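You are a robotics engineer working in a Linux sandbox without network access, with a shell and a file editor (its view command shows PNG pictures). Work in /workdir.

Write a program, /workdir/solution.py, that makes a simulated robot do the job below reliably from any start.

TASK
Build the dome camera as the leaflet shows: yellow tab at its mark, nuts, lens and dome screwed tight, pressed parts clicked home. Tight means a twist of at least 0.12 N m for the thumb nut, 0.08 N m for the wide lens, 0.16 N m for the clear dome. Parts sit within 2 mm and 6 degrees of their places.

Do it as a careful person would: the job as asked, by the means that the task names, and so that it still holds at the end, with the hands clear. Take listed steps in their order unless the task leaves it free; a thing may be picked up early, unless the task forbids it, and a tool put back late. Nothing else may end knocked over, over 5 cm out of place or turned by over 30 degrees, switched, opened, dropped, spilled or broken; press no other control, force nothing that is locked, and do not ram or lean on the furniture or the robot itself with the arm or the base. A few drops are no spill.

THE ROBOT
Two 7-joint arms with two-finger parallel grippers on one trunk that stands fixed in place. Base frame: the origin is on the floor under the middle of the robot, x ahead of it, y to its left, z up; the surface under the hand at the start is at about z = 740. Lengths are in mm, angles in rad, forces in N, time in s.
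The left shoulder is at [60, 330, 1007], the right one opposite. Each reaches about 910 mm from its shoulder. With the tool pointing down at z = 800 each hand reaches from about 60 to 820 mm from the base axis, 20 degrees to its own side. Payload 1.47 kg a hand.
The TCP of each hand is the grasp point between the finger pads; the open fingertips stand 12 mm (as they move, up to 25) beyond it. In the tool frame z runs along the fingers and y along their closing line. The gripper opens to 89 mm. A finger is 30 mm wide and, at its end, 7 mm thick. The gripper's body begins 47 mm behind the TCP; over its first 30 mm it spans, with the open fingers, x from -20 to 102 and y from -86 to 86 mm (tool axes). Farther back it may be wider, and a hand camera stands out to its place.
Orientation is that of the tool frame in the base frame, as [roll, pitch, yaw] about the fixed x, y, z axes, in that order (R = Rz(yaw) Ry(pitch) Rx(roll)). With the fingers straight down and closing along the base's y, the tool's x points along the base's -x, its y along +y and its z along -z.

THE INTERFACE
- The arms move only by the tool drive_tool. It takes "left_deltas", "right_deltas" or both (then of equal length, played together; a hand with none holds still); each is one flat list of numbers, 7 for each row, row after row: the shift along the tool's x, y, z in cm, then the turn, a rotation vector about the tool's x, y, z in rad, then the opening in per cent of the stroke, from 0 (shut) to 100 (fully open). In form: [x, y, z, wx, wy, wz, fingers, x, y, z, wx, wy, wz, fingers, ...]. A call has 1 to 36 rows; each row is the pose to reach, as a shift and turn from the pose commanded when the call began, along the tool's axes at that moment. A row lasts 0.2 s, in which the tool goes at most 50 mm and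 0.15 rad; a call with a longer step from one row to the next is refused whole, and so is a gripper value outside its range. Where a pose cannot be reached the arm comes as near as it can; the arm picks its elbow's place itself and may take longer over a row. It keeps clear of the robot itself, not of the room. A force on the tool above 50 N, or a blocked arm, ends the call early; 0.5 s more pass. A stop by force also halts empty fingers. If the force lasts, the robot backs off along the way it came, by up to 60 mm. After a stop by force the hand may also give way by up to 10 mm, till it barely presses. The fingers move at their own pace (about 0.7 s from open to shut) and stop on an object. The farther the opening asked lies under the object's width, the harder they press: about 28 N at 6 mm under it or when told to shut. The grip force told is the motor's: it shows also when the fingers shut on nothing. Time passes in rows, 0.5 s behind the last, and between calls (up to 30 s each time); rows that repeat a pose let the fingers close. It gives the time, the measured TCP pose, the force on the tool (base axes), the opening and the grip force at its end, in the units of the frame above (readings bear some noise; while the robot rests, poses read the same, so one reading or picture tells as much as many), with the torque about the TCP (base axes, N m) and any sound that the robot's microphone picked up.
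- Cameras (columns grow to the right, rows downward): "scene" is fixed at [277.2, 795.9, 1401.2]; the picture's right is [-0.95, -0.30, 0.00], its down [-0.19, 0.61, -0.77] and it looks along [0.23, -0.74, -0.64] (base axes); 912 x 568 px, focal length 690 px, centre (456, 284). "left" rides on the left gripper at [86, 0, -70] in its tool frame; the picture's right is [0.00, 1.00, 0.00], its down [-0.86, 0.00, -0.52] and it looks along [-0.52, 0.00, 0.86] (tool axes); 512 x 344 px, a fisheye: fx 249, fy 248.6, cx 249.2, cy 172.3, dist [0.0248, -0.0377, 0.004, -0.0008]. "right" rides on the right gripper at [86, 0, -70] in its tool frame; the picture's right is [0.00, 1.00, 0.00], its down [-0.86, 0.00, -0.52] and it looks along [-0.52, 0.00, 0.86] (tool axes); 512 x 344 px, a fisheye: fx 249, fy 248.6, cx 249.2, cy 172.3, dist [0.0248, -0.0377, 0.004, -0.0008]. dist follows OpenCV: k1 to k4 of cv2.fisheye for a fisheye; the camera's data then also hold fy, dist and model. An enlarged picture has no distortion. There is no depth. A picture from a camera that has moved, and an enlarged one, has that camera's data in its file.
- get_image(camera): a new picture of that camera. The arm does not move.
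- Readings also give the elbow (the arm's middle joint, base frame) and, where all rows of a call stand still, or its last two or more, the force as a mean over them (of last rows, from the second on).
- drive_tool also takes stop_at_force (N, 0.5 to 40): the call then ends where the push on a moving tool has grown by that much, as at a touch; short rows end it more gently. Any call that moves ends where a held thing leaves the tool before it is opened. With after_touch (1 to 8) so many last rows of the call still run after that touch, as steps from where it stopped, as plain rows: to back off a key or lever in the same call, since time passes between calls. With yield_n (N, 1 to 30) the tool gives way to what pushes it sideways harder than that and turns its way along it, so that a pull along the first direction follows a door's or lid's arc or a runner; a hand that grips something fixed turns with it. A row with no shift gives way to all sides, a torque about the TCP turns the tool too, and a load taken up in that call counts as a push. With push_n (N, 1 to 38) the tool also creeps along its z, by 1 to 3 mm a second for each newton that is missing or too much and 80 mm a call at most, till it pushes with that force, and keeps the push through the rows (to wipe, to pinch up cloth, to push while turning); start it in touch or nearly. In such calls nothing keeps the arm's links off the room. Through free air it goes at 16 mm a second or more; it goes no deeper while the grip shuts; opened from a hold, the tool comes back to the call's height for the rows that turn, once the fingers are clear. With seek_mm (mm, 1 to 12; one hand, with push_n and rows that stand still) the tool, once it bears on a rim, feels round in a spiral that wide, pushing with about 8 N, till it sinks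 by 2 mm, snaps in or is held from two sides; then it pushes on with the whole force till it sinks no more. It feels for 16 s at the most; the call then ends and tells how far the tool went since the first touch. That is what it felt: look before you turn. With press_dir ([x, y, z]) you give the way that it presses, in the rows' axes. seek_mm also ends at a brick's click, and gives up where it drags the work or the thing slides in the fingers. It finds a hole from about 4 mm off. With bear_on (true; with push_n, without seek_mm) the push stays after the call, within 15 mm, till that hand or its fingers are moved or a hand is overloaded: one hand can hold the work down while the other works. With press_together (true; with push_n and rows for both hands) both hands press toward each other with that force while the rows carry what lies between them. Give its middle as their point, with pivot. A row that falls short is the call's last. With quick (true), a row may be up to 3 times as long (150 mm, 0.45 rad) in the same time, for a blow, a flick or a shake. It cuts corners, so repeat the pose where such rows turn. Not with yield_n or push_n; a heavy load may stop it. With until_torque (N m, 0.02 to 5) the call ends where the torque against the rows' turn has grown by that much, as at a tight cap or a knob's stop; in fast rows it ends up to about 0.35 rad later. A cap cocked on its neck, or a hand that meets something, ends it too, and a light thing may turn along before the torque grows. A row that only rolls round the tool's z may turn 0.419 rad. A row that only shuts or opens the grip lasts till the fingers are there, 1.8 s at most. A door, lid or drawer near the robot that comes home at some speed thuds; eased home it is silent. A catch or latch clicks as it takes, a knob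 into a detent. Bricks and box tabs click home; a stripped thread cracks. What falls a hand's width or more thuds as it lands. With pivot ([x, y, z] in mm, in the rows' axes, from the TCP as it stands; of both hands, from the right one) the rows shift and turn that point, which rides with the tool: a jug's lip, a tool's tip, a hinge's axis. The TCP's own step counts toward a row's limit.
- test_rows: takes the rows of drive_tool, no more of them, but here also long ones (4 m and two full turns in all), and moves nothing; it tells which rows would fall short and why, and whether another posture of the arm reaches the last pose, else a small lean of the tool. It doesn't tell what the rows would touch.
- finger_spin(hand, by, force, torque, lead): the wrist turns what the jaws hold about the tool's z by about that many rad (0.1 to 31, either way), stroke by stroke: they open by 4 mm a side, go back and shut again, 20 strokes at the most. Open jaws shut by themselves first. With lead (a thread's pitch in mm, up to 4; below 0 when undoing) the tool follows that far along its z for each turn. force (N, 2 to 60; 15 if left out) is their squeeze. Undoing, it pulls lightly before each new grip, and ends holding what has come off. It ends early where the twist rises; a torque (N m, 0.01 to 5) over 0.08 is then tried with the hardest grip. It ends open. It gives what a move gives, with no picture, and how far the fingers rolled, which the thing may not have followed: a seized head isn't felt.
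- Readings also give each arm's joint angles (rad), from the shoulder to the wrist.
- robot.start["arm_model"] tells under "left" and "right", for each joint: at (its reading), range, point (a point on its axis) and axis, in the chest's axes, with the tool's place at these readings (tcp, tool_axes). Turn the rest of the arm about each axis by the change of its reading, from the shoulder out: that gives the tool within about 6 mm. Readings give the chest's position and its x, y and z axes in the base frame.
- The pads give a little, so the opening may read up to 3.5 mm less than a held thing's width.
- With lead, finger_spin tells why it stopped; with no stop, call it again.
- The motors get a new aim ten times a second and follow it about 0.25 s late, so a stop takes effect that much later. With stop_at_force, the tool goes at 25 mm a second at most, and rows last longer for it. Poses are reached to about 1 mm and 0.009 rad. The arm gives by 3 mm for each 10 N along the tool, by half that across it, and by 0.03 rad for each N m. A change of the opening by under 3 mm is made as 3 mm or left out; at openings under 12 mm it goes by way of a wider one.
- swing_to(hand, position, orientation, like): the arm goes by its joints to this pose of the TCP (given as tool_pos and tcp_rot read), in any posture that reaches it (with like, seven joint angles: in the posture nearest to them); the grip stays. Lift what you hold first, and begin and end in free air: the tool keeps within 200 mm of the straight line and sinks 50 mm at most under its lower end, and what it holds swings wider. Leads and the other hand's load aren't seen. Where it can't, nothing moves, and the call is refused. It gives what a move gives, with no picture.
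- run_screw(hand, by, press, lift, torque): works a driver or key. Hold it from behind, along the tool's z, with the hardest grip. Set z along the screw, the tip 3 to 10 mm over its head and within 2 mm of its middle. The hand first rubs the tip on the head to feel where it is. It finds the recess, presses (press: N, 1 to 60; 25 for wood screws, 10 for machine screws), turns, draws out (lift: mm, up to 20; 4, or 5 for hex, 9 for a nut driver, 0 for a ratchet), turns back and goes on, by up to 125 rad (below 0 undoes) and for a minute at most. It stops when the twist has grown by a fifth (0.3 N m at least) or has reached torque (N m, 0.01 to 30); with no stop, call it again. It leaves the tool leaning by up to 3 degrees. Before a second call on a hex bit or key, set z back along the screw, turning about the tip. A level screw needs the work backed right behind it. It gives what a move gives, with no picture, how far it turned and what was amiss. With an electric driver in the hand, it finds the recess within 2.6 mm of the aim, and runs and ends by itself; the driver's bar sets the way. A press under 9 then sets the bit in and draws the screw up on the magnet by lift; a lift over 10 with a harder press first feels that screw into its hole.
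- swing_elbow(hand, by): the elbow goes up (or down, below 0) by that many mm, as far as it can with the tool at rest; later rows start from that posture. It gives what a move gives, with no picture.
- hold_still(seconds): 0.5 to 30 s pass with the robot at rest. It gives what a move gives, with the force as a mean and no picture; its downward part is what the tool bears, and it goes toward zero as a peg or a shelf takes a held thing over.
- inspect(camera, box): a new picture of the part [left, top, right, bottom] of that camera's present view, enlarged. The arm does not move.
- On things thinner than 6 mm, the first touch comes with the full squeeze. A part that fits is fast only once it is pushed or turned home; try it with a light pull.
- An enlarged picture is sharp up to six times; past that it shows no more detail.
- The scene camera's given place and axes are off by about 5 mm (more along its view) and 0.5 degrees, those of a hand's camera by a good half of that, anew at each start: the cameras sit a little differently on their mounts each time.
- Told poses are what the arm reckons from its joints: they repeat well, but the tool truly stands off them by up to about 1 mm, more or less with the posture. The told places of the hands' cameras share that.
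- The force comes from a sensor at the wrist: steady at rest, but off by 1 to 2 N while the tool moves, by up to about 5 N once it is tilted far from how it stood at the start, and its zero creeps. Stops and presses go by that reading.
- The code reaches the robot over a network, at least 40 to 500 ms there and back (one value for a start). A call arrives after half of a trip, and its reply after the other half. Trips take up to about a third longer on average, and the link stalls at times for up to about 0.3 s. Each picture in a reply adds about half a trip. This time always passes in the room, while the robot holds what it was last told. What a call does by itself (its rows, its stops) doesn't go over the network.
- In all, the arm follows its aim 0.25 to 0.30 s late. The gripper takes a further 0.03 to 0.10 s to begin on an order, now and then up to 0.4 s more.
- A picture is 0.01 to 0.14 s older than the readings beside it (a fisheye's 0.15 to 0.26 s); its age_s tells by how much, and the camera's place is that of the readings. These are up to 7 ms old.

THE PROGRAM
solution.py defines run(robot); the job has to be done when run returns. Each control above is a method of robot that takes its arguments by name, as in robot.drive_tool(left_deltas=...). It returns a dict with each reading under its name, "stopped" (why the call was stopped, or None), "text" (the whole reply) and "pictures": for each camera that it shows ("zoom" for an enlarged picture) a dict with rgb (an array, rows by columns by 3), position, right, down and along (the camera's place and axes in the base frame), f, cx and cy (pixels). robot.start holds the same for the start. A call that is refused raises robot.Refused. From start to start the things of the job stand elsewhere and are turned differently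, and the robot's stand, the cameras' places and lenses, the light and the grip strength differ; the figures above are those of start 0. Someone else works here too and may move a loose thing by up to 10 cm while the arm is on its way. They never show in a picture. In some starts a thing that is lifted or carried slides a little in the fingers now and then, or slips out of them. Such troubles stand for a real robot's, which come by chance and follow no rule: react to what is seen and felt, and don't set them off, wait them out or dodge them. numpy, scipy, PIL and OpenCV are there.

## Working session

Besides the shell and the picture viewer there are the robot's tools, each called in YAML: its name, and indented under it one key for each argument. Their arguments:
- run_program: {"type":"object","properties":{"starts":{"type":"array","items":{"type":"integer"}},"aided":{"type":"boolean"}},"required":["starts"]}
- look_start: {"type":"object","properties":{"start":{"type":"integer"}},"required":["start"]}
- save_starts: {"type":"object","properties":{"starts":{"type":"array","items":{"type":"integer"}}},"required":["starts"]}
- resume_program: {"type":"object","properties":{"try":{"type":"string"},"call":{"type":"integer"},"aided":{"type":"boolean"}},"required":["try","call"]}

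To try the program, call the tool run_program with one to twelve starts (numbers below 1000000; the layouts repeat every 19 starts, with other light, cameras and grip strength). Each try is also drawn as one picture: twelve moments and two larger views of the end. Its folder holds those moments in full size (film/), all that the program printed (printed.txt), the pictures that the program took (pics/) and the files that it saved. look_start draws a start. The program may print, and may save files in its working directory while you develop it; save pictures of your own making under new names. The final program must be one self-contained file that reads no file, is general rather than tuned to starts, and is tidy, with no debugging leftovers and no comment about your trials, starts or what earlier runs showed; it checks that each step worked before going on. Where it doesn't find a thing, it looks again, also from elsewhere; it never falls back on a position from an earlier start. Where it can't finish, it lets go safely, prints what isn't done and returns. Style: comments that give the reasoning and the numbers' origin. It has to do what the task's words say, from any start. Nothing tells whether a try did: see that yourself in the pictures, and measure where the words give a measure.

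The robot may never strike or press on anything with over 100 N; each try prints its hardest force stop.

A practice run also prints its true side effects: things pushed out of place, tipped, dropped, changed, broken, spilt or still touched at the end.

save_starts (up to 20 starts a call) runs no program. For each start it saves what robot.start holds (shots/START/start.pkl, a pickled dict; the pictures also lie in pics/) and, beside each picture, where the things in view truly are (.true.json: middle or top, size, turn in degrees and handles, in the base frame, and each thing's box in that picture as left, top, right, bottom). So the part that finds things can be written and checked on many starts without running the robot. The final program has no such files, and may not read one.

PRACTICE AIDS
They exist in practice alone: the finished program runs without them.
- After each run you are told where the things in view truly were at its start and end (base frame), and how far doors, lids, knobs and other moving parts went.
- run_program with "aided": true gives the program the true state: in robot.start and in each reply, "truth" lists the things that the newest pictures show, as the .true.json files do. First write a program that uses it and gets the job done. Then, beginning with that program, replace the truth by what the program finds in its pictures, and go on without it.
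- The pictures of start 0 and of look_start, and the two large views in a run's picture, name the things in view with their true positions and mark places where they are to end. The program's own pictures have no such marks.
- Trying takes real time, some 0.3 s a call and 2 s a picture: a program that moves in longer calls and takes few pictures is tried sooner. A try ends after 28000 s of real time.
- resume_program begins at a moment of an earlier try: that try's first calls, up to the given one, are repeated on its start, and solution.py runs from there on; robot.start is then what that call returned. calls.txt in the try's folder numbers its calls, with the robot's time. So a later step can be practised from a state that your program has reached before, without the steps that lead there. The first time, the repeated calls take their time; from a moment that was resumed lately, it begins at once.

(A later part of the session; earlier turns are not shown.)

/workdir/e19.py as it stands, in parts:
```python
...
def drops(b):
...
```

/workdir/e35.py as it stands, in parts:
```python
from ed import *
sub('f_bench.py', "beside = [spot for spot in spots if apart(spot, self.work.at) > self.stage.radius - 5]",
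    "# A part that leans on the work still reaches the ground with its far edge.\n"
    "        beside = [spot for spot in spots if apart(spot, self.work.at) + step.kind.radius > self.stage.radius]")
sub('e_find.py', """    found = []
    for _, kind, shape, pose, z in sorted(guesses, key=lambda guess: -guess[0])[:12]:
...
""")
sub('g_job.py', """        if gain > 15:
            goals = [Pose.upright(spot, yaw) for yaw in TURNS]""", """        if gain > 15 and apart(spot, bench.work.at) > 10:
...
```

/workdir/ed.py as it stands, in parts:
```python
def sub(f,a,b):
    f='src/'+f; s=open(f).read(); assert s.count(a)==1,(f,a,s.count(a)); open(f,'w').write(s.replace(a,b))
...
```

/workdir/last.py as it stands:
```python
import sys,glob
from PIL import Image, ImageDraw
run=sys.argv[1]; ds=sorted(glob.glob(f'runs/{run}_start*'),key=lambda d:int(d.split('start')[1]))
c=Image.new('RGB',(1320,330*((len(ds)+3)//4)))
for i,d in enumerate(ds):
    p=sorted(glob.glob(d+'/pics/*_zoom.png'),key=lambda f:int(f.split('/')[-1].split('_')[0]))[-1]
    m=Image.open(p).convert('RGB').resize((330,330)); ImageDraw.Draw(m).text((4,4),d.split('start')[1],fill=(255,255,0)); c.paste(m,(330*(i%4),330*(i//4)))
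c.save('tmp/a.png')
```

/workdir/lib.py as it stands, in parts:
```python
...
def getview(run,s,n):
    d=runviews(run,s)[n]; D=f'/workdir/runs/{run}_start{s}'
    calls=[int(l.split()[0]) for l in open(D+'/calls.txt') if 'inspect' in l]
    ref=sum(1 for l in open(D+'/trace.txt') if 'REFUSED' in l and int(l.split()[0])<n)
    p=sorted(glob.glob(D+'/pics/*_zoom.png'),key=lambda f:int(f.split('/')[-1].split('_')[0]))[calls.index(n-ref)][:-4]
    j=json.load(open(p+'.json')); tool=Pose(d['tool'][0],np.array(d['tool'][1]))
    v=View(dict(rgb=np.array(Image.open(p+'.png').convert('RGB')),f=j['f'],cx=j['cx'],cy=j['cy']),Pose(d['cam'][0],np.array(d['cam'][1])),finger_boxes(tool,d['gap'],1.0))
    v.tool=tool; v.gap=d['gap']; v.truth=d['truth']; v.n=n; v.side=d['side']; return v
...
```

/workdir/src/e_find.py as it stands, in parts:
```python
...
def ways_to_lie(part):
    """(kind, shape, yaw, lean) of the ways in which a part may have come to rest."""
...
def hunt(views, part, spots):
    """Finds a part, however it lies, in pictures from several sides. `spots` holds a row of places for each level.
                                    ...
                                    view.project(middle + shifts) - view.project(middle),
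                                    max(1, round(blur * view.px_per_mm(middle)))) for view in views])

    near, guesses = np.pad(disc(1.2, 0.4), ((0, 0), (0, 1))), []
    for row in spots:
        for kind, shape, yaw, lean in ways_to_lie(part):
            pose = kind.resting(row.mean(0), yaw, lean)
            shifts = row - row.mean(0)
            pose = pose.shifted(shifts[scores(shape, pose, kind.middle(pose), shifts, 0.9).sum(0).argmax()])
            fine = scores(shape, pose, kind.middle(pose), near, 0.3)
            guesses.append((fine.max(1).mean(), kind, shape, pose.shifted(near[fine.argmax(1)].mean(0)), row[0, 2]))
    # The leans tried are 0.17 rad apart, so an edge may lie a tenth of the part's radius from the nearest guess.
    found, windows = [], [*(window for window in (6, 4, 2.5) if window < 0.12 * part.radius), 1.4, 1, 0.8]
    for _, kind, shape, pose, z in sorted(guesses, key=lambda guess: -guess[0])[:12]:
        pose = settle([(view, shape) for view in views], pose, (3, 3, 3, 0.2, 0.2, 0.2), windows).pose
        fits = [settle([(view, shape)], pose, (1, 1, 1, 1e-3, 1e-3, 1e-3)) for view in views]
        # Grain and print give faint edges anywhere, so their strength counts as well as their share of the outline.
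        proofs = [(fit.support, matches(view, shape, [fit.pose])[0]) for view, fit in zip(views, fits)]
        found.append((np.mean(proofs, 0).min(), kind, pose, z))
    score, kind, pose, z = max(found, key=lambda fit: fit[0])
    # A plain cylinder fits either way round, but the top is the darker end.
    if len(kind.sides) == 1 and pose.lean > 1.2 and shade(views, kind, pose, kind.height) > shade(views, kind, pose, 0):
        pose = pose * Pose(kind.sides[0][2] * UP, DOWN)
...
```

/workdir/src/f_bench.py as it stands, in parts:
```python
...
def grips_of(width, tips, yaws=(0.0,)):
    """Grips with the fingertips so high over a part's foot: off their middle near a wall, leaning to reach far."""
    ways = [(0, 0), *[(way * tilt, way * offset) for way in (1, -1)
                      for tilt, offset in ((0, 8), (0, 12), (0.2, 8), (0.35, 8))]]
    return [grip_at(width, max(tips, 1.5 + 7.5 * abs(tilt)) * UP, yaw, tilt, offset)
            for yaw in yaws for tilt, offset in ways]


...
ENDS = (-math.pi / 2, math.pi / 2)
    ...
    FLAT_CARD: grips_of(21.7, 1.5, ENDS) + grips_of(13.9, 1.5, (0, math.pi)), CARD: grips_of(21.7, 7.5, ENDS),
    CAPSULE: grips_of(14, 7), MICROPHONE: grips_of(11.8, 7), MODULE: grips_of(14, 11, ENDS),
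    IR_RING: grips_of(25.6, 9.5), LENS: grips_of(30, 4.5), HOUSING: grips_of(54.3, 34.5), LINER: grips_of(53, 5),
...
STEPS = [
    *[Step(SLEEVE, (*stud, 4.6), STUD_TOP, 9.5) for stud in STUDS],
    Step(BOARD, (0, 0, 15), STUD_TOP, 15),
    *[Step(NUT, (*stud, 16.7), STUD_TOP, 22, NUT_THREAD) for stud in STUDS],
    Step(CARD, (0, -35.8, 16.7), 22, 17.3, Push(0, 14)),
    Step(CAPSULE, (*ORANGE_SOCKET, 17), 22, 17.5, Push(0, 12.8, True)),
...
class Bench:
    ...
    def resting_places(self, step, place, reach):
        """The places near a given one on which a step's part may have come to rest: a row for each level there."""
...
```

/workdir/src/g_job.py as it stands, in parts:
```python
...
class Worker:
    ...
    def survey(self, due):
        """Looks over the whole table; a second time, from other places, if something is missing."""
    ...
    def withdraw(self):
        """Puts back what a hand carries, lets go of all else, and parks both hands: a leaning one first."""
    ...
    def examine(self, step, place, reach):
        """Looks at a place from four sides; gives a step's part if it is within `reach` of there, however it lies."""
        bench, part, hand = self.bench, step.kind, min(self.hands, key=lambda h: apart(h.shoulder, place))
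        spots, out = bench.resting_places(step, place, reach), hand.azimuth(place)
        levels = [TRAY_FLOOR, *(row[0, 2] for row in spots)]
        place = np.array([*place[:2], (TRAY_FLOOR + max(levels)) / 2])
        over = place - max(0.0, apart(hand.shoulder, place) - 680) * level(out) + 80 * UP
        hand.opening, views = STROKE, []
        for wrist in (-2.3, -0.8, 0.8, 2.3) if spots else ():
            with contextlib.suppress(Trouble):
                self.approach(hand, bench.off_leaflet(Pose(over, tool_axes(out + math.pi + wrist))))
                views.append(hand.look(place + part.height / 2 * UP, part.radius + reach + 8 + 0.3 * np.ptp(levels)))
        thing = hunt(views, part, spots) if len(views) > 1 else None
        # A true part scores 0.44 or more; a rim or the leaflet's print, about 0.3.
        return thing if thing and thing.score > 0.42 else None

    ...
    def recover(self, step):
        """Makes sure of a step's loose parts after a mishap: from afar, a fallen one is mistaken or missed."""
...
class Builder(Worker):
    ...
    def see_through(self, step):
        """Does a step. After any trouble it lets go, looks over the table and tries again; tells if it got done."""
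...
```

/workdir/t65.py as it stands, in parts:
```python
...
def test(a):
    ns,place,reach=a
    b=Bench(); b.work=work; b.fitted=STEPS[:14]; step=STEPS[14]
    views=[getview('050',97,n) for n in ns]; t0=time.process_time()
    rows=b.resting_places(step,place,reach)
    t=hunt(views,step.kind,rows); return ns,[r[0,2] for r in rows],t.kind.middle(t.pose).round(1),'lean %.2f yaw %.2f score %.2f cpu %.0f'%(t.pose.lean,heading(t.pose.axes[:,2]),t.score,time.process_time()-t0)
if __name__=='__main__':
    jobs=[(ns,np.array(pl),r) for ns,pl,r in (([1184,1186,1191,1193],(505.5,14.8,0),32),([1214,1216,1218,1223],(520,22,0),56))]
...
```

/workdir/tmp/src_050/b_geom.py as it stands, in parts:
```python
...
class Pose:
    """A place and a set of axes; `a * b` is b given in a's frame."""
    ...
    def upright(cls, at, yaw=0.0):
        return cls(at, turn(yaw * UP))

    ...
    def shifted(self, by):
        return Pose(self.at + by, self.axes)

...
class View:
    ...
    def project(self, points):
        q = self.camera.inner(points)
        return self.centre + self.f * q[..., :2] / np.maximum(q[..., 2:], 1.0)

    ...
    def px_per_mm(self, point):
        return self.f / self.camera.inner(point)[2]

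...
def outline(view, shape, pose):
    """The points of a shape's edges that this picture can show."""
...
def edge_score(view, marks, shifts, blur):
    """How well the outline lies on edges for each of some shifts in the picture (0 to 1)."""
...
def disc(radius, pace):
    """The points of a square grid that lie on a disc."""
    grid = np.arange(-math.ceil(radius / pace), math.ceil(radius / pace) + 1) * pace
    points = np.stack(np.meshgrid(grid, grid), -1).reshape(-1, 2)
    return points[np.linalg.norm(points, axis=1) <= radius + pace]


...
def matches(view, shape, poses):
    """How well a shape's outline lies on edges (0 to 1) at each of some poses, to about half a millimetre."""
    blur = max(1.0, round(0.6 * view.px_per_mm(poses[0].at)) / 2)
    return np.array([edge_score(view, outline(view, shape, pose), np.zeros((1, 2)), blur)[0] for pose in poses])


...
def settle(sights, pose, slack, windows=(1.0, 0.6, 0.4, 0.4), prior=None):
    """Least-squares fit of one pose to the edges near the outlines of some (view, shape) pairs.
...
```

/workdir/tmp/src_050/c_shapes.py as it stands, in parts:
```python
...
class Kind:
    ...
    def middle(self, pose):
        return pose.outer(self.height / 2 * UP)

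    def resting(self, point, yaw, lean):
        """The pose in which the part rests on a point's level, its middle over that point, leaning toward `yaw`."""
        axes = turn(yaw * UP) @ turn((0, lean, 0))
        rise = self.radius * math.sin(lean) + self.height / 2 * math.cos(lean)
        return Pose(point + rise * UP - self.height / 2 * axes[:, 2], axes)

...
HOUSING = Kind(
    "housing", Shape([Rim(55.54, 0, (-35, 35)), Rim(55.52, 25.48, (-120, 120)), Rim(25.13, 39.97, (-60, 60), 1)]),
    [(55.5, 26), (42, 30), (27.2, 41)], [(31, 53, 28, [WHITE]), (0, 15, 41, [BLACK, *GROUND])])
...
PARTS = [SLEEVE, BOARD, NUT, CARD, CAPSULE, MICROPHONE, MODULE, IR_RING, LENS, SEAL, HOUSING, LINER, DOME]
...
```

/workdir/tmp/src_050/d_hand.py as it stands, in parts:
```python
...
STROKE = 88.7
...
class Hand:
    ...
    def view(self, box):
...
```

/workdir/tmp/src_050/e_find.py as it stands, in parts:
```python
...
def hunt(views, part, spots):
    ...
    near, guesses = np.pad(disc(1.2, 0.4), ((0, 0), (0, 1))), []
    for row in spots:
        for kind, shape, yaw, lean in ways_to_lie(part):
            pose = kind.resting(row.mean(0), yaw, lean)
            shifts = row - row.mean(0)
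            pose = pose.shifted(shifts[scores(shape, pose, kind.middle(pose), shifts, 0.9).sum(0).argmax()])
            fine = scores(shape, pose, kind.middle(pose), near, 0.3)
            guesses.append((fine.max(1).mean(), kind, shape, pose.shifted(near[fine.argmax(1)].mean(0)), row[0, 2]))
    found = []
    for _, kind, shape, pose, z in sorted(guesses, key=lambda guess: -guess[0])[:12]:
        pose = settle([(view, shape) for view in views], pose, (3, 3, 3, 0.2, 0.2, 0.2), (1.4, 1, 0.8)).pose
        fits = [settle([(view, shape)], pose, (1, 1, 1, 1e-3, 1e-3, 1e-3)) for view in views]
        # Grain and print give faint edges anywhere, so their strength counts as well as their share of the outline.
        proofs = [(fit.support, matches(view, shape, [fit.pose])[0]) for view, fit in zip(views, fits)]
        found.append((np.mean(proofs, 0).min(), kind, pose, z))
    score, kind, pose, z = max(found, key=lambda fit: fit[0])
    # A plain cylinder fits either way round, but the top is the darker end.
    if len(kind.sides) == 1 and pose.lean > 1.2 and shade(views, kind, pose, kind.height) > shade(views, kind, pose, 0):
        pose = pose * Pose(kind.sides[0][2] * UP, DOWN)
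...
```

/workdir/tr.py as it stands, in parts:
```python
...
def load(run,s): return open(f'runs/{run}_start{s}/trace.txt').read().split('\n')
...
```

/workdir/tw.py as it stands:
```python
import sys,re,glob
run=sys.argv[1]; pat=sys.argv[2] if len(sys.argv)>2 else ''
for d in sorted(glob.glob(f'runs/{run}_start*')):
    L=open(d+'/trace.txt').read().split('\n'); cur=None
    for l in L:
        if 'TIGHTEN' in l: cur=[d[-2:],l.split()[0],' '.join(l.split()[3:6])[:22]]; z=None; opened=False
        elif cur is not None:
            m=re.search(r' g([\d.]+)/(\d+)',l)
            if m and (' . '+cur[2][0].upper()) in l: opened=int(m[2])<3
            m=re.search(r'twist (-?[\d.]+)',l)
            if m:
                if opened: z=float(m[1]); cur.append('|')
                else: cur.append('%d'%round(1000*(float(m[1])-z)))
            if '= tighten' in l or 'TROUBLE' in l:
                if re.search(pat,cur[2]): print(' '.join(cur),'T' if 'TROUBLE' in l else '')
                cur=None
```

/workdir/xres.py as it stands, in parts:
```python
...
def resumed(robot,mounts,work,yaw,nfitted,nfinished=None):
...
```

```bash
cd /workdir && grep -h "HUNT" runs/04[5-9]_*/trace.txt runs/050_*/trace.txt | grep -v "thumb nut\|sleeve\|capsule\|microphone\|card\|module" | sed 's/.*HUNT //; s/\[[0-9, ]*\] levels//; s/axis \[[^]]*\]//' | grep -v "^housing.*sup 0.3" | cut -c1-120 | sort | uniq | head -50
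cat > t66.py <<'E'
from lib import *
import time, sys
from multiprocessing import Pool
work=Pose.upright((520,22,740),0)
def hunt2(views, part, spots, b1, b2):
    def scores(shape, pose, middle, shifts, blur):
        return np.array([edge_score(view, outline(view, shape, pose),
                                    view.project(middle + shifts) - view.project(middle),
                                    max(1, round(blur * view.px_per_mm(middle)))) for view in views])
    near, guesses = np.pad(disc(1.2, 0.4), ((0, 0), (0, 1))), []
    for row in spots:
        for kind, shape, yaw, lean in ways_to_lie(part):
            pose = kind.resting(row.mean(0), yaw, lean)
            shifts = row - row.mean(0)
            pose = pose.shifted(shifts[scores(shape, pose, kind.middle(pose), shifts, b1).sum(0).argmax()])
            fine = scores(shape, pose, kind.middle(pose), near, b2)
            guesses.append((fine.max(1).mean(), kind, shape, pose.shifted(near[fine.argmax(1)].mean(0)), row[0, 2]))
    out=[]
    windows=[*(window for window in (6, 4, 2.5) if window < 0.12 * part.radius), 1.4, 1, 0.8]
    for g, kind, shape, pose, z in sorted(guesses, key=lambda guess: -guess[0])[:30]:
        pose = settle([(view, shape) for view in views], pose, (3, 3, 3, 0.2, 0.2, 0.2), windows).pose
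        fits = [settle([(view, shape)], pose, (1, 1, 1, 1e-3, 1e-3, 1e-3)) for view in views]
        proofs = [(fit.support, matches(view, shape, [fit.pose])[0]) for view, fit in zip(views, fits)]
        out.append(int(100*np.mean(proofs, 0).min()))
    return out
def test(a):
    ns,place,reach,b1,b2=a
    b=Bench(); b.work=work; b.fitted=STEPS[:14]; step=STEPS[14]
    views=[getview('050',97,n) for n in ns]; t0=time.process_time()
    rows=b.resting_places(step,place,reach)[:1]
    return ns[0],b1,b2,hunt2(views,step.kind,rows,b1,b2),'cpu %.0f'%(time.process_time()-t0)
if __name__=='__main__':
    jobs=[([1214,1216,1218,1223],np.array((520,22,0)),56,b1,b2) for b1,b2 in ((0.9,0.3),(2.8,1.0),(2.8,2.8),(1.8,1.8))]
    for r in Pool(2).map(test,jobs): print(*r)
E
time python3 t66.py
```

```text
board   [740, 743, 755, 760, 765] at [ 593.56 -110.31  770.33]  lean 20 sup 0.73 true-fit [0.44 0.31 0.67] tilt 20 cpu 2
board   [740] at [ 439.66 -150.56  754.8 ]  lean 0 sup 0.67 true-fit [-0.66  0.56  0.2 ] tilt 0 cpu 5
board   [743, 755, 760, 765] at [522.51  15.93 779.57]  lean 0 sup 0.71 true-fit [ 0.49 -0.93  0.43] tilt 0 cpu 23
board   [748] at [ 430.44 -159.66  762.8 ]  lean 0 sup 0.78 true-fit [-0.44 -0.34  0.2 ] tilt 0 cpu 4
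board   [748] at [420.37 149.99 762.8 ]  lean 0 sup 0.97 None cpu 4
board   [748] at [505.93 282.03 762.8 ]  lean 0 sup 0.92 None cpu 4
board   [748] at [541.   335.22 762.8 ]  lean 0 sup 0.93 None cpu 3
board   [748] at [552.72 192.37 768.78]  lean 7 sup 0.91 None cpu 3
board   [748] at [619.   308.19 762.8 ]  lean 0 sup 0.94 None cpu 3
board   [748] at [691.93 223.12 762.8 ]  lean 0 sup 0.76 None cpu 4
housing   [740, 757, 744, 749, 754] at [585.8  -76.27 769.6 ]  lean 11 sup 0.84 None cpu 23
housing   [740] at [400.79 -90.92 781.55]  lean 24 sup 0.76 None cpu 21
housing   [740] at [439.65 -78.88 760.5 ]  lean 0 sup 0.84 None cpu 5
housing   [748] at [ 585.65 -307.25  768.5 ]  lean 0 sup 0.84 None cpu 4
housing   [748] at [410.24 140.69 768.5 ]  lean 0 sup 0.87 None cpu 5
infrared ring   [740, 757] at [588.48 -83.95 775.52]  lean 32 sup 0.34 None cpu 25
infrared ring   [748] at [ 598.64 -322.41  755.5 ]  lean 0 sup 0.84 None cpu 7
light seal   [748] at [ 413.53 -158.06  753.  ]  lean 0 sup 0.78 None cpu 6
light seal   [748] at [ 414.31 -159.13  753.  ]  lean 0 sup 0.78 None cpu 4
light seal   [748] at [ 544.   -226.13  753.  ]  lean 0 sup 0.80 None cpu 5
light seal   [748] at [ 549.97 -229.88  753.  ]  lean 0 sup 0.80 None cpu 5
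light seal   [748] at [ 582.7 -355.   753. ]  lean 0 sup 0.78 None cpu 5
1214 0.9 0.3 [42, 33, 42, 42, 31, 31, 31, 37, 38, 42, 27, 30, 39, 32, 38, 30, 40, 31, 29, 31, 29, 40, 40, 35, 31, 31, 39, 40, 28, 35] cpu 34
1214 2.8 1.0 [44, 34, 80, 39, 38, 33, 30, 32, 35, 39, 34, 41, 35, 33, 31, 31, 29, 43, 27, 28, 28, 30, 42, 43, 43, 23, 39, 31, 42, 43] cpu 36
1214 2.8 2.8 [36, 39, 43, 36, 42, 35, 30, 37, 31, 41, 27, 29, 33, 43, 28, 42, 39, 30, 34, 42, 42, 43, 39, 42, 30, 38, 31, 35, 31, 24] cpu 31
1214 1.8 1.8 [43, 36, 41, 31, 33, 39, 33, 43, 43, 39, 80, 26, 41, 32, 40, 30, 38, 38, 32, 32, 34, 30, 43, 28, 27, 40, 41, 43, 33, 31] cpu 31
real	1m9.229s
user	2m4.735s
sys	0m7.774s
```

```bash
cd /workdir && cat > e36.py <<'E'
from ed import *
sub('e_find.py', """    near, guesses = np.pad(disc(1.2, 0.4), ((0, 0), (0, 1))), []
""", """    # The leans tried are 0.17 rad apart, so a large part's edges may lie several mm from those of the nearest guess.
    size, windows = max(1.0, part.radius / 18), [w for w in (6, 4, 2.5) if w < 0.12 * part.radius] + [1.4, 1, 0.8]
    near, guesses = np.pad(disc(1.2, 0.4), ((0, 0), (0, 1))), []
""")
sub('e_find.py', "shifts, 0.9).sum(0).argmax()])", "shifts, 0.9 * size).sum(0).argmax()])")
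sub('e_find.py', "near, 0.3)", "near, 0.3 * size)")
sub('e_find.py', """    # The leans tried are 0.17 rad apart, so an edge may lie a tenth of the part's radius from the nearest guess.
    found, windows = [], [*(window for window in (6, 4, 2.5) if window < 0.12 * part.radius), 1.4, 1, 0.8]
    for _, kind, shape, pose, z in sorted(guesses, key=lambda guess: -guess[0])[:12]:
""", """    found = []
    for _, kind, shape, pose, z in sorted(guesses, key=lambda guess: -guess[0])[:round(12 * size ** 2)]:
""")
sub('g_job.py', """        # A true part scores 0.44 or more; a rim or the leaflet's print, about 0.3.
        return thing if thing and thing.score > 0.42 else None""", """        # A true part scores 0.44 or more; a rim or print, about 0.3. The largest score 0.7, and 0.44 on the base's rim.
        return thing if thing and thing.score > max(0.42, 0.01 * part.radius) else None""")
E
python3 e36.py && awk 'length>120' src/*.py; ./mk.sh xlog.py; grep -n "hunts" xlog.py; grep -l "hunts.pkl" *.py; grep -l "HUNT infrared.*0.34" runs/*/trace.txt; grep -n "HUNT infrared.*0.34" -B3 -A8 runs/*/trace.txt | grep -v "  \. [LR] " | cut -c1-200
```

```text
103:    with open('hunts.pkl','ab') as f: pickle.dump(dict(part=part.name,views=[v.n for v in views],spots=spots,truth=_S['truth']),f)
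solution.py
t59.py
xlog.py
runs/047_start80/trace.txt
runs/047_start80/trace.txt-1719-1172 2587.4    . SWING right [-0.06  0.64  0.56  1.62 -0.38  0.99 -0.56] -> [ 0.38  0.56  0.02  1.64 -0.01  0.94 -0.79] want [ 0.39  0.58  0.    1.65  0.01  0.91 -0.8 ]
runs/047_start80/trace.txt:1722:1176 2593.1    HUNT infrared ring  [1167, 1169, 1174, 1176] levels [740, 757] at [588.48 -83.95 775.52] axis [0.26 0.45 0.85] lean 32 sup 0.34 None cpu 25
runs/047_start80/trace.txt-1723-1176 2593.1  DO infrared ring@[ 0  0 45] 3
runs/047_start80/trace.txt-1725-1177 2619.7   FIND_FITTED right infrared ring@[ 0  0 45] 0.500
runs/047_start80/trace.txt-1727-1179 2621.6     FIT base with its board view 1179 [594.3  -67.91 740.47] yaw 77.5 lean 0.001 sup 0.71 n 498 moved [ 0.3   0.09 -0.23] 0.0 
runs/047_start80/trace.txt-1728-1180 2621.6    FIT infrared ring view 1180 [594.58 -68.06 786.32] yaw 77.5 lean 0.003 sup 0.81 n 260 moved [ 0.58 -0.06  0.62] 0.0 
runs/047_start80/trace.txt-1729-1180 2621.6   = find_fitted [-0.08 -0.3   0.85] y-0.0
runs/047_start80/trace.txt-1730-1180 2621.6   PRESS_HOME right infrared ring@[ 0  0 45]
```

```bash
cd /workdir && cat > t67.py <<'E'
from lib import *
import time, sys, glob, pickle
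from multiprocessing import Pool
K={k.name:k for k in PARTS}
jobs=[]
for f in sorted(glob.glob('runs/04[89]_*/hunts.pkl')+glob.glob('runs/050_*/hunts.pkl')):
    run,s=f.split('/')[1].split('_start'); s=int(s.split('_')[0]); seen=0
    with open(f,'rb') as h:
        while True:
            try: d=pickle.load(h)
            except EOFError: break
            if K[d['part']].radius>18 and s!=97 and (len(d['spots'])>1 or seen==0): jobs.append((run,s,d['part'],d['views'],d['spots'])); seen+=1
work=Pose.upright((520,22,740),0)
b=Bench(); b.work=work; b.fitted=STEPS[:14]
for ns,pl,r in (([1184,1186,1191,1193],(505.5,14.8,0),32),([1203,1205,1208,1210],(482.5,-38.1,0),39.75),([1214,1216,1218,1223],(520,22,0),56)):
    jobs.append(('050',97,'housing',ns,b.resting_places(STEPS[14],np.array(pl),r)))
def test(a):
    run,s,part,ns,rows=a
    views=[getview(run,s,n) for n in ns]; t0=time.process_time()
    t=hunt(views,K[part],rows); return run,s,part,ns[-1],len(rows),t.kind.middle(t.pose).round(1),'lean %.2f score %.2f cpu %.0f'%(t.pose.lean,t.score,time.process_time()-t0)
if __name__=='__main__':
    for r in Pool(2).imap(test,jobs[::-1]): print(*r,flush=True)
E
time python3 t67.py
```

```text
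050 97 housing 1223 5 [502.4  -4.4 785.1] lean 0.51 score 0.80 cpu 77
050 97 housing 1210 2 [501.3  -5.  785.3] lean 0.52 score 0.87 cpu 34
050 97 housing 1193 5 [502.3  -4.5 785.3] lean 0.52 score 0.83 cpu 41
050 99 board 218 1 [691.9 223.1 762.8] lean 0.00 score 0.76 cpu 9
050 95 light seal 1302 1 [ 413.5 -158.1  753. ] lean 0.00 score 0.78 cpu 4
050 101 light seal 1061 1 [ 582.7 -355.   753. ] lean 0.00 score 0.78 cpu 5
050 100 housing 1355 2 [400.9 -90.7 782.4] lean 0.45 score 0.79 cpu 24
048 4 housing 271 5 [585.7 -76.3 769.8] lean 0.19 score 0.84 cpu 30
048 3 board 240 5 [ 593.6 -110.3  770.1] lean 0.35 score 0.73 cpu 27
048 2 board 309 4 [522.5  15.9 778.3] lean 0.00 score 0.71 cpu 24
real	2m22.518s
user	4m30.545s
sys	0m5.654s
```

```bash
cd /workdir && python3 tw.py 050 | cut -c1-200; grep -n "STOP" runs/050_start95/trace.txt | grep -v "stop_=\|until\|left the tool" | cut -c1-220 | head; python3 last.py 050; grep -n " DO " runs/050_start96/trace.txt | awk '{print $2,$3,$5}' | tr '\n' ';'
```

```text
00 243 right thumb nut@[ | -16 -2 -13 | 19 14 17 | 34 34 22 28 | 35 2 16 43 | 39 25 47 38 | 37 24 23 5 | 58 55 37 14 | 232 | 249 
00 460 left thumb nut@[-29.55 | -23 -21 -18 | 10 -14 -14 | 13 21 1 | 11 -6 8 | 21 0 33 | 26 24 37 33 | 30 8 18 -8 | 33 37 134 91 61 | 50 3 -10 1 86 201 | 54 -24 -27 -10 75 145 206 
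00 609 left thumb nut@[ | -15 -45 -17 | 2 -21 6 | -11 4 -1 | 3 7 37 | 15 10 22 29 | 10 15 27 32 | 20 44 10 18 | 73 165 | 105 155 198 
00 1190 right wide lens@[ | -13 47 83 156 | 135 
00 1504 right clear dome@[ | 112 144 183 200 219 234 | 260 
01 231 right thumb nut@[ | 21 -8 21 | 19 8 -19 | 35 -4 0 8 | 28 6 18 33 | 36 11 43 10 | 2 25 32 37 | 53 51 208 | 105 88 45 27 -1 -3 67 157 225 
01 387 left thumb nut@[-29.55 | 12 15 9 | 11 -11 -8 | 15 2 22 | 8 -6 -17 | 20 25 -9 28 | 39 2 34 26 | 38 45 24 186 | 144 136 41 69 40 22 -6 14 126 161 
01 534 right thumb nut@[-29.5 | 128 117 97 44 25 -16 9 122 217 | 132 123 59 54 46 17 -22 17 124 180 
01 645 left thumb nut@[ | -11 -16 -1 | 18 1 15 | 22 8 30 | 4 -17 7 21 | 23 -9 29 30 | -1 21 32 28 | 42 8 40 129 | 188 | 189 
01 964 right wide lens@[ | -20 10 71 121 | 146 | 142 
01 1208 right clear dome@[ | 126 188 209 229 230 | 251 
02 304 left thumb nut@[ | 11 -5 -26 | 12 -16 1 | -18 -10 -4 | 24 4 5 38 | 18 -5 45 44 | 27 44 46 55 | 45 57 87 -3 | 172 | 115 175 
02 438 left thumb nut@[-29.55 | 24 -1 -15 23 | -10 -24 -19 9 | 0 3 14 13 | 24 19 37 40 | 39 30 48 51 | 31 25 51 42 | 35 4 44 199 | 154 160 141 79 111 61 32 9 -20 46 117 | 189 
02 591 left thumb nut@[ | 14 -10 -20 | 24 -19 -9 -5 | 12 -17 -21 1 | -13 1 -14 13 | 10 14 3 43 | 17 2 25 33 | 15 49 152 138 149 | 82 62 40 23 -16 22 115 191 | 80 78 27 28 -8 24 112 203 
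02 908 right wide lens@[ | 18 32 92 123 145 | 153 
02 1084 right clear dome@[ | 158 177 199 221 256 | 282 
03 237 left thumb nut@[ | 13 12 25 | 2 11 0 16 | 26 -15 1 29 | 0 -27 -1 3 | 19 -21 4 6 | 36 15 5 34 | 29 35 183 | 106 73 60 17 -11 12 92 207 
03 377 left thumb nut@[-29.55 | 1 -9 2 | 11 -18 18 | 21 -2 6 | 11 -2 29 | 22 1 -8 17 | 31 36 21 15 | 31 19 146 173 | 133 121 77 55 48 -14 -24 29 123 196 
03 512 left thumb nut@[ | -3 -25 -16 | 13 -9 1 | -4 -40 -14 | 19 -21 -15 | 28 5 -10 16 | 7 -8 7 11 | 37 35 95 84 | 54 -17 116 186 | 65 28 7 14 99 162 
03 825 right wide lens@[ | 39 97 130 | 115 118 125 
03 999 right clear dome@[ | 134 177 198 220 226 242 | 256 
92 299 left thumb nut@[ | -13 -21 -26 | 17 -19 -3 | 20 -12 10 | 12 -10 23 | 23 34 36 7 | 41 20 15 28 | 40 23 33 43 | 169 | 159 173 
92 441 left thumb nut@[-29.55 | 2 -14 5 | -8 0 21 | 21 0 19 | 26 5 8 14 | 27 37 46 37 | 25 29 36 46 | 30 30 46 52 | 32 155 112 112 82 77 52 23 12 | 111 205 | 148 229 
92 608 right thumb nut@[ | 10 18 26 | 24 21 16 24 | 11 -25 -14 -1 | 2 14 -16 28 | 7 16 -12 23 | 18 -19 -7 36 | 18 14 125 118 | 68 32 19 11 142 229 | 80 35 16 -3 4 126 204 
92 956 right wide lens@[ | 1 79 184 | 174 
92 1123 right clear dome@[ | 102 141 154 176 228 186 257 | 252 
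93 311 left thumb nut@[ | 0 0 12 | 15 -16 25 | 17 5 8 31 | 19 22 31 37 | 31 25 40 46 | 47 60 70 76 | 51 56 48 55 61 | 61 181 | 129 235 
93 452 left thumb nut@[-29.55 | 17 -15 -1 | 13 31 10 0 | 16 27 14 18 | 4 10 30 28 | 22 6 30 44 | 29 45 52 51 | 31 2 57 46 | 12 85 149 172 | 58 -9 -4 74 161 
93 597 left thumb nut@[ | 11 14 0 | 18 -8 -7 | 1 -12 26 | -11 -6 37 17 | 20 9 24 25 | 16 18 19 38 | 38 18 76 49 | -3 163 | -20 24 135 197 
93 902 right wide lens@[ | -11 30 84 172 | 175 
93 1069 right clear dome@[ | 80 175 154 173 213 234 | 265 
94 208 left thumb nut@[ | 20 6 28 | 29 36 6 32 | 25 25 -7 24 | 31 -1 -6 39 | 10 14 33 36 | 24 27 29 60 | 44 47 -6 39 | 228 | 231 
94 344 left thumb nut@[-29.55 | 2 -14 15 | 9 0 20 | 14 8 21 | 15 -6 15 | 19 12 34 | 19 34 37 47 | 46 56 60 171 | 136 84 77 35 27 -14 48 141 228 
94 485 left thumb nut@[ | 15 19 5 | -2 -17 -13 | -1 2 6 | 22 21 28 | 23 10 30 29 | 26 11 36 47 | 29 23 102 45 | -19 156 212 | -10 79 190 
94 796 right wide lens@[ | 11 57 99 108 124 127 | 142 
94 977 right clear dome@[ | 125 177 134 200 231 | 249 
95 308 left thumb nut@[ | 15 -20 -12 | 10 -20 -19 | 10 -1 4 | 24 7 39 20 | 35 8 30 24 | 24 24 16 27 | 44 42 3 55 | 201 | 187 
95 446 left thumb nut@[-29.55 | -7 -13 -4 | 17 9 35 | 9 20 22 32 | 19 30 25 47 | 21 2 21 15 | 18 27 45 51 | 44 62 22 16 | 13 14 157 188 | 83 50 30 3 64 142 200 
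95 660 left thumb nut@[ | -1 7 17 | 1 14 27 | 0 -8 -4 7 | 20 35 15 35 | 23 25 30 48 | 22 -3 36 45 | 36 45 123 104 49 | -13 76 197 | -1 21 109 232 
95 1197 right wide lens@[ | -6 18 170 | 162 
95 1670 right clear dome@[ | 183 217 212 220 255 | 221 361 
96 313 left thumb nut@[ | -20 -12 -7 | 6 -16 1 | 9 -3 22 | 28 21 25 20 | 27 7 20 31 | 26 16 8 24 | 18 10 -20 31 | 42 148 111 117 78 73 -13 -17 | 112 207 | 128 235 
96 466 left thumb nut@[-29.55 | 0 -12 -24 | 18 30 -4 19 | 27 29 33 23 | 50 -14 -7 40 | 25 -1 6 32 | 28 9 46 33 | 27 39 38 162 | 131 112 83 56 27 -2 -26 -14 82 163 
96 614 left thumb nut@[ | 3 -10 20 | 13 -8 -8 | -10 -14 -10 | 10 21 14 | 41 53 58 25 | 13 21 24 23 | 31 24 2 37 | 9 -11 3 19 | 9 -3 39 41 | 53 56 62 56 | 41 38 47 71 | 58 63 58 24 67 | 87 90 106 122 1
96 1070 right wide lens@[ | -24 -1 11 | 11 30 19 22 | 16 6 10 12 | 27 36 42 30 | 26 19 26 18 36 | 20 38 30 58 40 | 20 31 58 35 67 | 13 56 62 77 98 100 | 97 128 | 154 
96 1295 right clear dome@[ | 120 173 216 230 | 271 
97 418 left thumb nut@[ | 5 -25 -2 | 19 -7 -4 | 10 6 -2 | 30 14 35 34 | 27 21 26 58 | 34 18 65 72 | 47 1 47 79 38 | 207 | 152 148 137 138 91 73 53 32 24 6 70 | 206 
97 576 right thumb nut@[-29.5 | -1 9 29 | 27 30 29 30 | 33 23 34 8 | 23 8 34 34 | 22 29 31 28 | 33 39 -16 15 | 17 51 42 161 | 155 134 94 87 34 31 12 -28 50 165 
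97 720 left thumb nut@[ | 15 -8 -10 | 7 -2 -15 | 1 5 9 | 22 -8 29 | 15 20 20 16 | 30 18 47 45 | 34 38 137 127 94 | -11 -33 25 107 223 | -10 2 77 171 
97 1020 right wide lens@[ | 20 84 72 114 151 | 170 
98 232 left thumb nut@[ | 13 0 29 | 19 -3 22 12 | -2 -4 24 8 | 19 15 53 41 | 6 5 29 34 | 47 47 62 81 | 49 49 104 72 41 10 | 108 186 | 143 193 
98 384 left thumb nut@[-29.55 | 4 -13 13 | 19 0 45 | 34 15 10 37 | 22 35 26 36 | 22 -8 22 12 | 9 -11 -11 22 | 20 32 151 112 | 112 63 69 31 9 -1 49 110 176 | 109 59 61 50 1 -20 59 129 243 
98 539 left thumb nut@[ | 4 -16 -20 | 16 -8 10 | 20 4 16 | 23 9 32 | 11 18 13 26 | 22 39 31 39 | 1 10 12 15 | 32 132 120 120 83 78 55 -21 | 71 158 220 | 104 199 
98 859 right wide lens@[ | -21 83 166 | 153 
98 1059 right clear dome@[ | 140 188 220 230 229 258 | 420 
99 1530 right thumb nut@[ | 42 48 44 52 | 51 52 46 44 | 30 46 46 45 | 25 52 57 58 | 32 41 -13 38 | 29 44 65 69 | 43 47 49 143 | 140 122 92 50 21 9 5 107 220 | 118 106 67 45 39 7 -2 110 167 
99 1679 left thumb nut@[-29.55 | 8 -24 28 | 5 -17 -10 -2 | 3 -12 -8 3 | 11 -16 -3 18 | 16 6 35 | -1 -8 7 22 | 16 -5 29 106 | 76 -1 26 203 | 73 32 -7 -7 98 198 
99 1814 left thumb nut@[ | 145 152 160 166 | 32 135 166 
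99 2169 right wide lens@[ | -16 19 121 111 | 148 | 189 
99 2494 right clear dome@[ | 144 187 228 250 | 238 
1648:1087 2261.5      . L 1 [593.9  11.6 777.3] y-1.92 l0.01 w1.91 s0.15 g14.0/28 [-0.3  0.1  0.3]  STOP row 1: the force on the tool passed its limit at 50 N (the readings are from after the stop) 
56 137.0 spacer;75 189.7 spacer;98 241.0 spacer;119 287.7 board@[;232 534.9 thumb;385 892.1 thumb;537 1240.2 thumb;803 1813.0 radio;871 1964.2 drying;918 2069.3 microphone@[-31.2;954 2143.7 night;992 2217.2 infrared;2292.3 DO lens@[;2546.8 DO seal@[;2621.4 DO 0;2699.8 DO liner@[;2763.1 DO dome@[;
```

View /workdir/tmp/a.png

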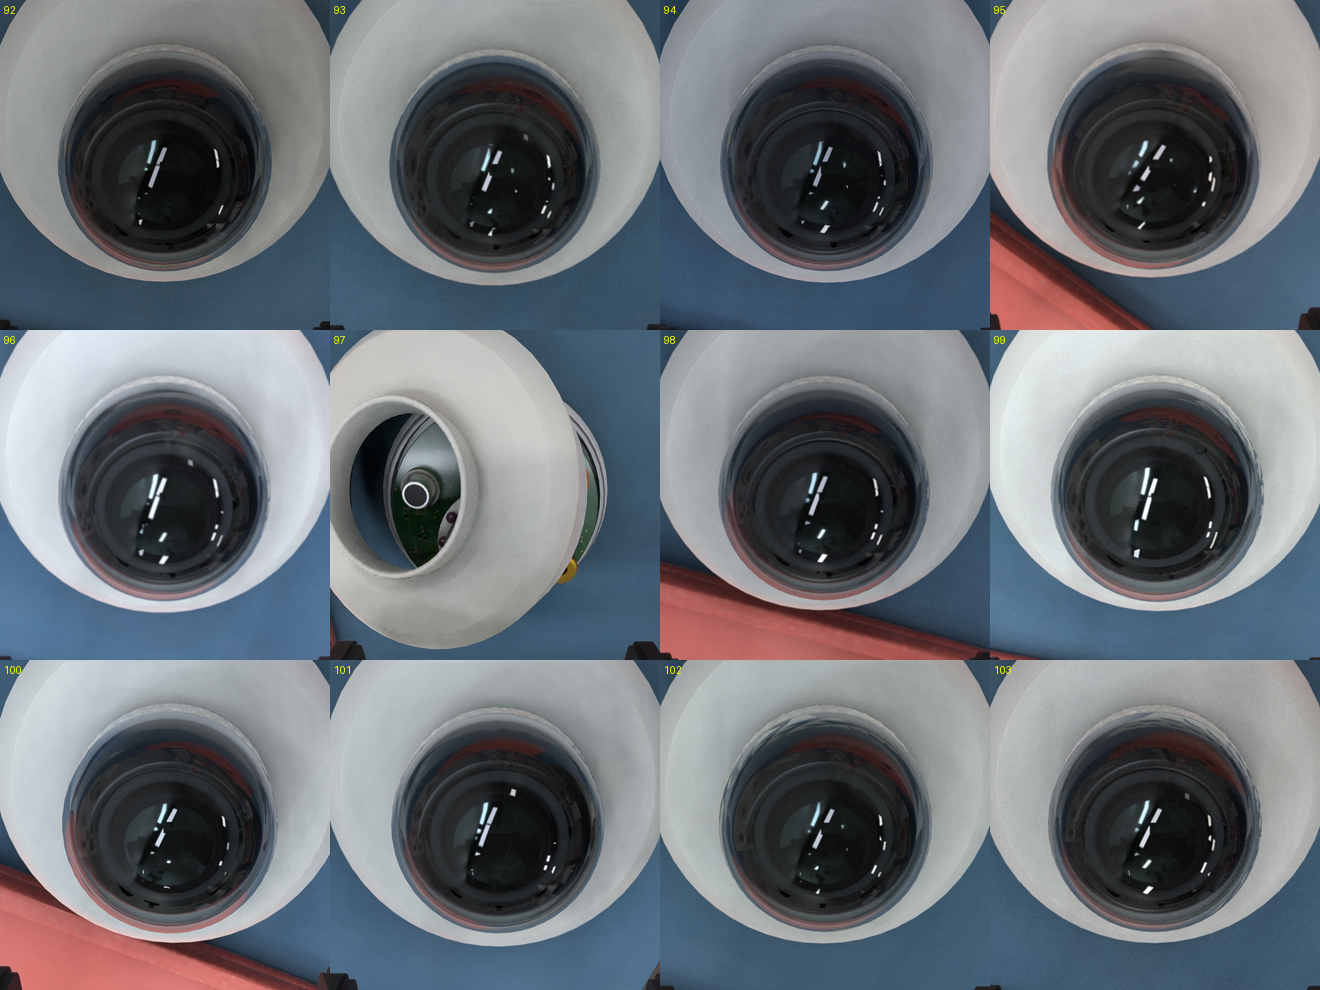

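```bash
cd /workdir && sed -n 1622,1662p runs/050_start95/trace.txt | cut -c1-190; grep -n "CALIB\|mount" runs/050_start97/trace.txt runs/050_start99/trace.txt | head; grep -n "FIT base with" runs/050_start97/trace.txt | awk -F: '$1<1666' | tail -2; sed -n 1,200p src/d_hand.py | grep -n "def drive" -A40
```

```text
1079 2244.2   . R 15 [ 380.8 -379.4  982. ] y-2.72 l0.00 w-0.41 s0.17 g30.0/0 [ 1.5 -1.3 -0.6]   
1079 2244.2  DO night module@[ 0  0 41] 2
1079 2244.2   PICK Plan(0.4 left night module[592.  12. 740.] y2.81 held[ 0.    0.   36.36] lean0.00 -> (array([505.66, 101.62, 782.57]), 1.37))
1080 2249.4    . L 15 [591.8  12.6 827. ] y-1.90 l0.01 w1.92 s0.14 g22.4/0 [-0.3  0.  -0.1]   
1081 2249.4     FIT night module view 1081 [594.33  11.29 740.12] yaw 160.1 lean 0.000 sup 0.70 n 302 moved [ 2.21 -1.19  0.51] -0.7 
1081 2249.4     FIT night module view 1081 [594.34  11.33 740.19] yaw 160.1 lean 0.000 sup 0.72 n 302 moved [ 2.22 -1.16  0.58] -0.7 
1081 2249.4     FIT night module view 1081 [591.86  11.58 739.96] yaw -172.4 lean 0.000 sup 0.42 n 302 moved [-0.26 -0.9   0.35] 26.7 
1081 2249.4     FIT night module view 1081 [589.35  10.31 739.94] yaw -139.9 lean 0.000 sup 0.43 n 302 moved [-2.77 -2.18  0.33] 59.3 
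1081 2249.4     FIT night module view 1081 [588.     8.56 740.  ] yaw -113.7 lean 0.000 sup 0.38 n 302 moved [-4.12 -3.92  0.4 ] 85.5 
1081 2249.4     FIT night module view 1081 [594.26  11.24 739.95] yaw -78.9 lean 0.000 sup 0.43 n 302 moved [ 2.14 -1.25  0.34] 120.3 
1081 2249.4     FIT night module view 1081 [594.34  11.28 740.15] yaw -30.6 lean 0.000 sup 0.53 n 302 moved [ 2.22 -1.21  0.55] 168.5 
1081 2249.4     FIT night module view 1081 [593.83  11.06 740.22] yaw -17.5 lean 0.000 sup 0.44 n 302 moved [ 1.71 -1.43  0.62] -178.3 
1081 2249.4     FIT night module view 1081 [593.75  11.11 740.17] yaw -9.5 lean 0.000 sup 0.45 n 302 moved [ 1.63 -1.38  0.56] -170.3 
1081 2249.4     FIT night module view 1081 [594.28  11.26 740.11] yaw 41.5 lean 0.000 sup 0.45 n 273 moved [ 2.16 -1.22  0.5 ] -119.3 
1081 2249.4     FIT night module view 1081 [593.52   7.28 740.14] yaw 58.2 lean 0.000 sup 0.30 n 252 moved [ 1.4  -5.21  0.53] -102.7 
1081 2249.4     FIT night module view 1081 [597.38   7.81 740.01] yaw 101.6 lean 0.000 sup 0.35 n 280 moved [ 5.26 -4.67  0.4 ] -59.2 
1081 2249.4     FIT night module view 1081 [594.35  11.25 740.03] yaw 151.8 lean 0.000 sup 0.58 n 302 moved [ 2.23 -1.24  0.42] -9.0 
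1081 2249.4    GRASP Plan(0.4 left night module[592.  12. 740.] y2.81 held[ 0.    0.   36.36] lean0.00 -> (array([505.66, 101.62, 782.57]), 1.37)) [594.33  11.29 740.12] y160.1
1081 2249.4     CLOSE_ON left [594.33  11.29 776.48] y70.1 14
1082 2253.4      . L 2 [594.2  11.3 827.1] y-1.92 l0.00 w1.90 s0.14 g22.4/0 [-0.6 -0.1 -0.1]   
1082 2253.4      LOWER [594.33  11.29 776.48] y70.1 5
1083 2256.5       . L 12 [595.1  11.3 777. ] y-1.92 l0.01 w1.92 s0.16 g22.4/0 [-0.6  0.2  1.9] stop_=4  
1083 2256.5      = lower 0.517
1084 2257.8      . L 3 [593.7  12.2 776.9] y-1.92 l0.01 w1.91 s0.15 g22.4/0 [-0.2  0.4  2.3]   
1085 2259.2      . L 3 [594.4  10.3 776.7] y-1.92 l0.00 w1.91 s0.15 g22.4/1 [-0.8  0.9  3.5]   
1086 2260.5      . L 3 [594.4  10.4 776.7] y-1.92 l0.01 w1.91 s0.15 g22.8/1 [-1.5 -0.4  3.4]   
1087 2261.5      . L 1 [593.9  11.6 777.3] y-1.92 l0.01 w1.91 s0.15 g14.0/28 [-0.3  0.1  0.3]  STOP row 1: the force on the tool passed its limit at 50 N (the readings are from after the sto
1088 2265.8   . L 18 [470.8 108.3 833.6] y2.94 l0.01 w0.42 s0.13 g14.0/28 [-0.4 -0.2 -0.1]   
1089 2265.8    FIT night module view 1089 [470.77 107.94 795.83] yaw 78.6 lean 0.037 sup 0.61 n 175 moved [ 0.04 -0.07 -0.59] -0.0 
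1089 2265.8    FIT night module view 1089 [470.52 108.04 795.13] yaw 78.6 lean 0.023 sup 0.43 n 176 moved [-0.22  0.06 -1.29] -0.1 
1090 2265.8    FIT base with its board view 1090 [506.55 101.44 741.15] yaw 78.7 lean 0.000 sup 0.73 n 548 moved [ 0.88 -0.18  0.29] -0.0 
1090 2265.8   INSERT left night module@[ 0  0 41] [506.64 101.48 820.62] y-11.3
1091 2269.6    . L 3 [505.9 102.3 835.6] y2.94 l0.01 w0.47 s0.20 g14.0/28 [-0.4  0.  -0.3]   
1091 2269.6    LOWER [506.64 101.48 825.52] y-11.3 5
1092 2271.1     . L 4 [506.9 100.8 825.6] y2.94 l0.00 w0.48 s0.20 g14.0/28 [-0.3 -0.2 -0.4] stop_=4  
1092 2271.1    = lower 0.078
1093 2272.5    . L 3 [506.9 100.8 825.6] y2.94 l0.00 w0.48 s0.20 g14.0/28 [-0.4  0.  -0.3]   
1094 2273.8    . L 3 [506.  101.8 825.7] y2.94 l0.01 w0.48 s0.21 g14.0/28 [-0.3 -0.2 -0.3]   
1095 2275.1    . L 3 [506.8 102.  825.4] y2.94 l0.00 w0.48 s0.20 g14.0/29 [-0.2 -0.1 -0.2]   
1095 2275.1    LOWER [506.64 101.48 817.62] y-11.3 1.200 4.595
1096 2277.4     . L 8 [507.3 101.3 819.5] y2.94 l0.00 w0.48 s0.21 g14.0/28 [-0.5 -0.1  0.6] stop_=4 STOP row 8: force 
1631:1073 2110.2     FIT base with its board view 1073 [520.54  22.25 740.42] yaw 93.4 lean 0.001 sup 0.75 n 497 moved [-0.66  0.16 -0.2 ] 0.3 
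1650:1085 2127.9     FIT base with its board view 1085 [520.16  22.19 740.08] yaw 93.5 lean 0.001 sup 0.72 n 512 moved [-0.37 -0.06 -0.35] 0.0 
```

```bash
cd /workdir && python3 - <<'E'
from ed import *
sub('f_bench.py','MODULE: grips_of(14, 11, ENDS)','MODULE: grips_of(14, 11.7, ENDS)')
E
awk 'length>120' src/*.py; cat > tmp/main.py <<'E'
def main(robot):
    if robot.start['clock']>1000:
        b=resumed(robot,[],(520.16,22.19,740.08),93.5,14,14); step=STEPS[14]
        b.bench.drops[HOUSING].append(np.array([505.92,15.08,818.91]))
    else:
        b=resumed(robot,[],(580,-70,740),-90,3,3); step=STEPS[3]
    for h in b.hands: h.opening=STROKE
    b.survey(step.kind); b.recover(step)
    print('result',b.see_through(step)); b.withdraw()
E
./mk.sh xlog.py xres.py tmp/main.py; grep -n "^ *\(159\|160\|161\)\b" runs/050_start99/calls.txt | cut -c1-100; grep -n "^ *\(1095\|1096\|1097\)\b" runs/050_start97/calls.txt | cut -c1-100; ls runs | tail -14
```

```text
159:159 313.3 s drive_tool
160:160 317.1 s drive_tool
161:161 322.8 s drive_tool
1095:1095 2149.6 s drive_tool
1096:1096 2153.1 s drive_tool
1097:1097 2158.7 s drive_tool
048_start5
049_start1
050_start100
050_start101
050_start102
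050_start103
050_start92
050_start93
050_start94
050_start95
050_start96
050_start97
050_start98
050_start99
```

resume_program:
  try: "050_start99"
  call: 160

```text
start 99: the program ran to its end; ended at 1167 s after 388 calls; force stops 0; side effects: none; picture: runs/051_start99/film.png
truly, at the start (base frame, mm): camera base middle [632.0, -99.0, 752.0], turned -98.0 degrees; spacer sleeve middle [413.0, 284.0, 745.0], turned -43.0 degrees; spacer sleeve middle [490.0, 185.0, 753.0], turned -118.0 degrees; spacer sleeve middle [704.0, -9.0, 745.0], turned -177.0 degrees; round board middle [692.0, 223.0, 763.0], turned -129.0 degrees; drying capsule middle [551.0, 147.0, 755.0], turned 77.0 degrees; light seal middle [545.0, -224.0, 753.0], turned -143.0 degrees; dome liner middle [510.0, -120.0, 752.0], turned -29.0 degrees; thumb nut middle [490.0, -40.0, 746.0], turned -111.0 degrees; thumb nut middle [627.0, 122.0, 754.0], turned 70.0 degrees; thumb nut middle [595.0, 193.0, 754.0], turned 0.0 degrees; microphone middle [602.0, -5.0, 747.0], turned 2.0 degrees; radio card middle [766.0, -164.0, 743.0], turned -75.0 degrees; night module middle [499.0, 248.0, 758.0], turned -97.0 degrees; infrared ring middle [467.0, -244.0, 755.0], turned -88.0 degrees; wide lens middle [477.0, -353.0, 754.0], turned -59.0 degrees
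truly, at the end (base frame, mm): camera base middle [580.0, -71.0, 752.0], turned -90.0 degrees; spacer sleeve middle [618.0, -71.0, 749.0], turned -38.0 degrees; spacer sleeve middle [557.0, -40.0, 749.0], turned 45.0 degrees; spacer sleeve middle [557.0, -100.0, 749.0], turned -117.0 degrees; round board middle [580.0, -71.0, 770.0], turned -90.0 degrees; drying capsule middle [551.0, 147.0, 755.0], turned 77.0 degrees; light seal middle [545.0, -224.0, 753.0], turned -143.0 degrees; dome liner middle [510.0, -120.0, 752.0], turned -29.0 degrees; thumb nut middle [490.0, -40.0, 746.0], turned -111.0 degrees; thumb nut middle [627.0, 122.0, 754.0], turned 70.0 degrees; thumb nut middle [595.0, 193.0, 754.0], turned 0.0 degrees; microphone middle [602.0, -5.0, 747.0], turned 2.0 degrees; radio card middle [766.0, -164.0, 743.0], turned -75.0 degrees; night module middle [499.0, 248.0, 758.0], turned -97.0 degrees; infrared ring middle [467.0, -244.0, 755.0], turned -88.0 degrees; wide lens middle [477.0, -353.0, 754.0], turned -59.0 degrees
spacer sleeve: the spacer sleeve is not in its place
result True
```

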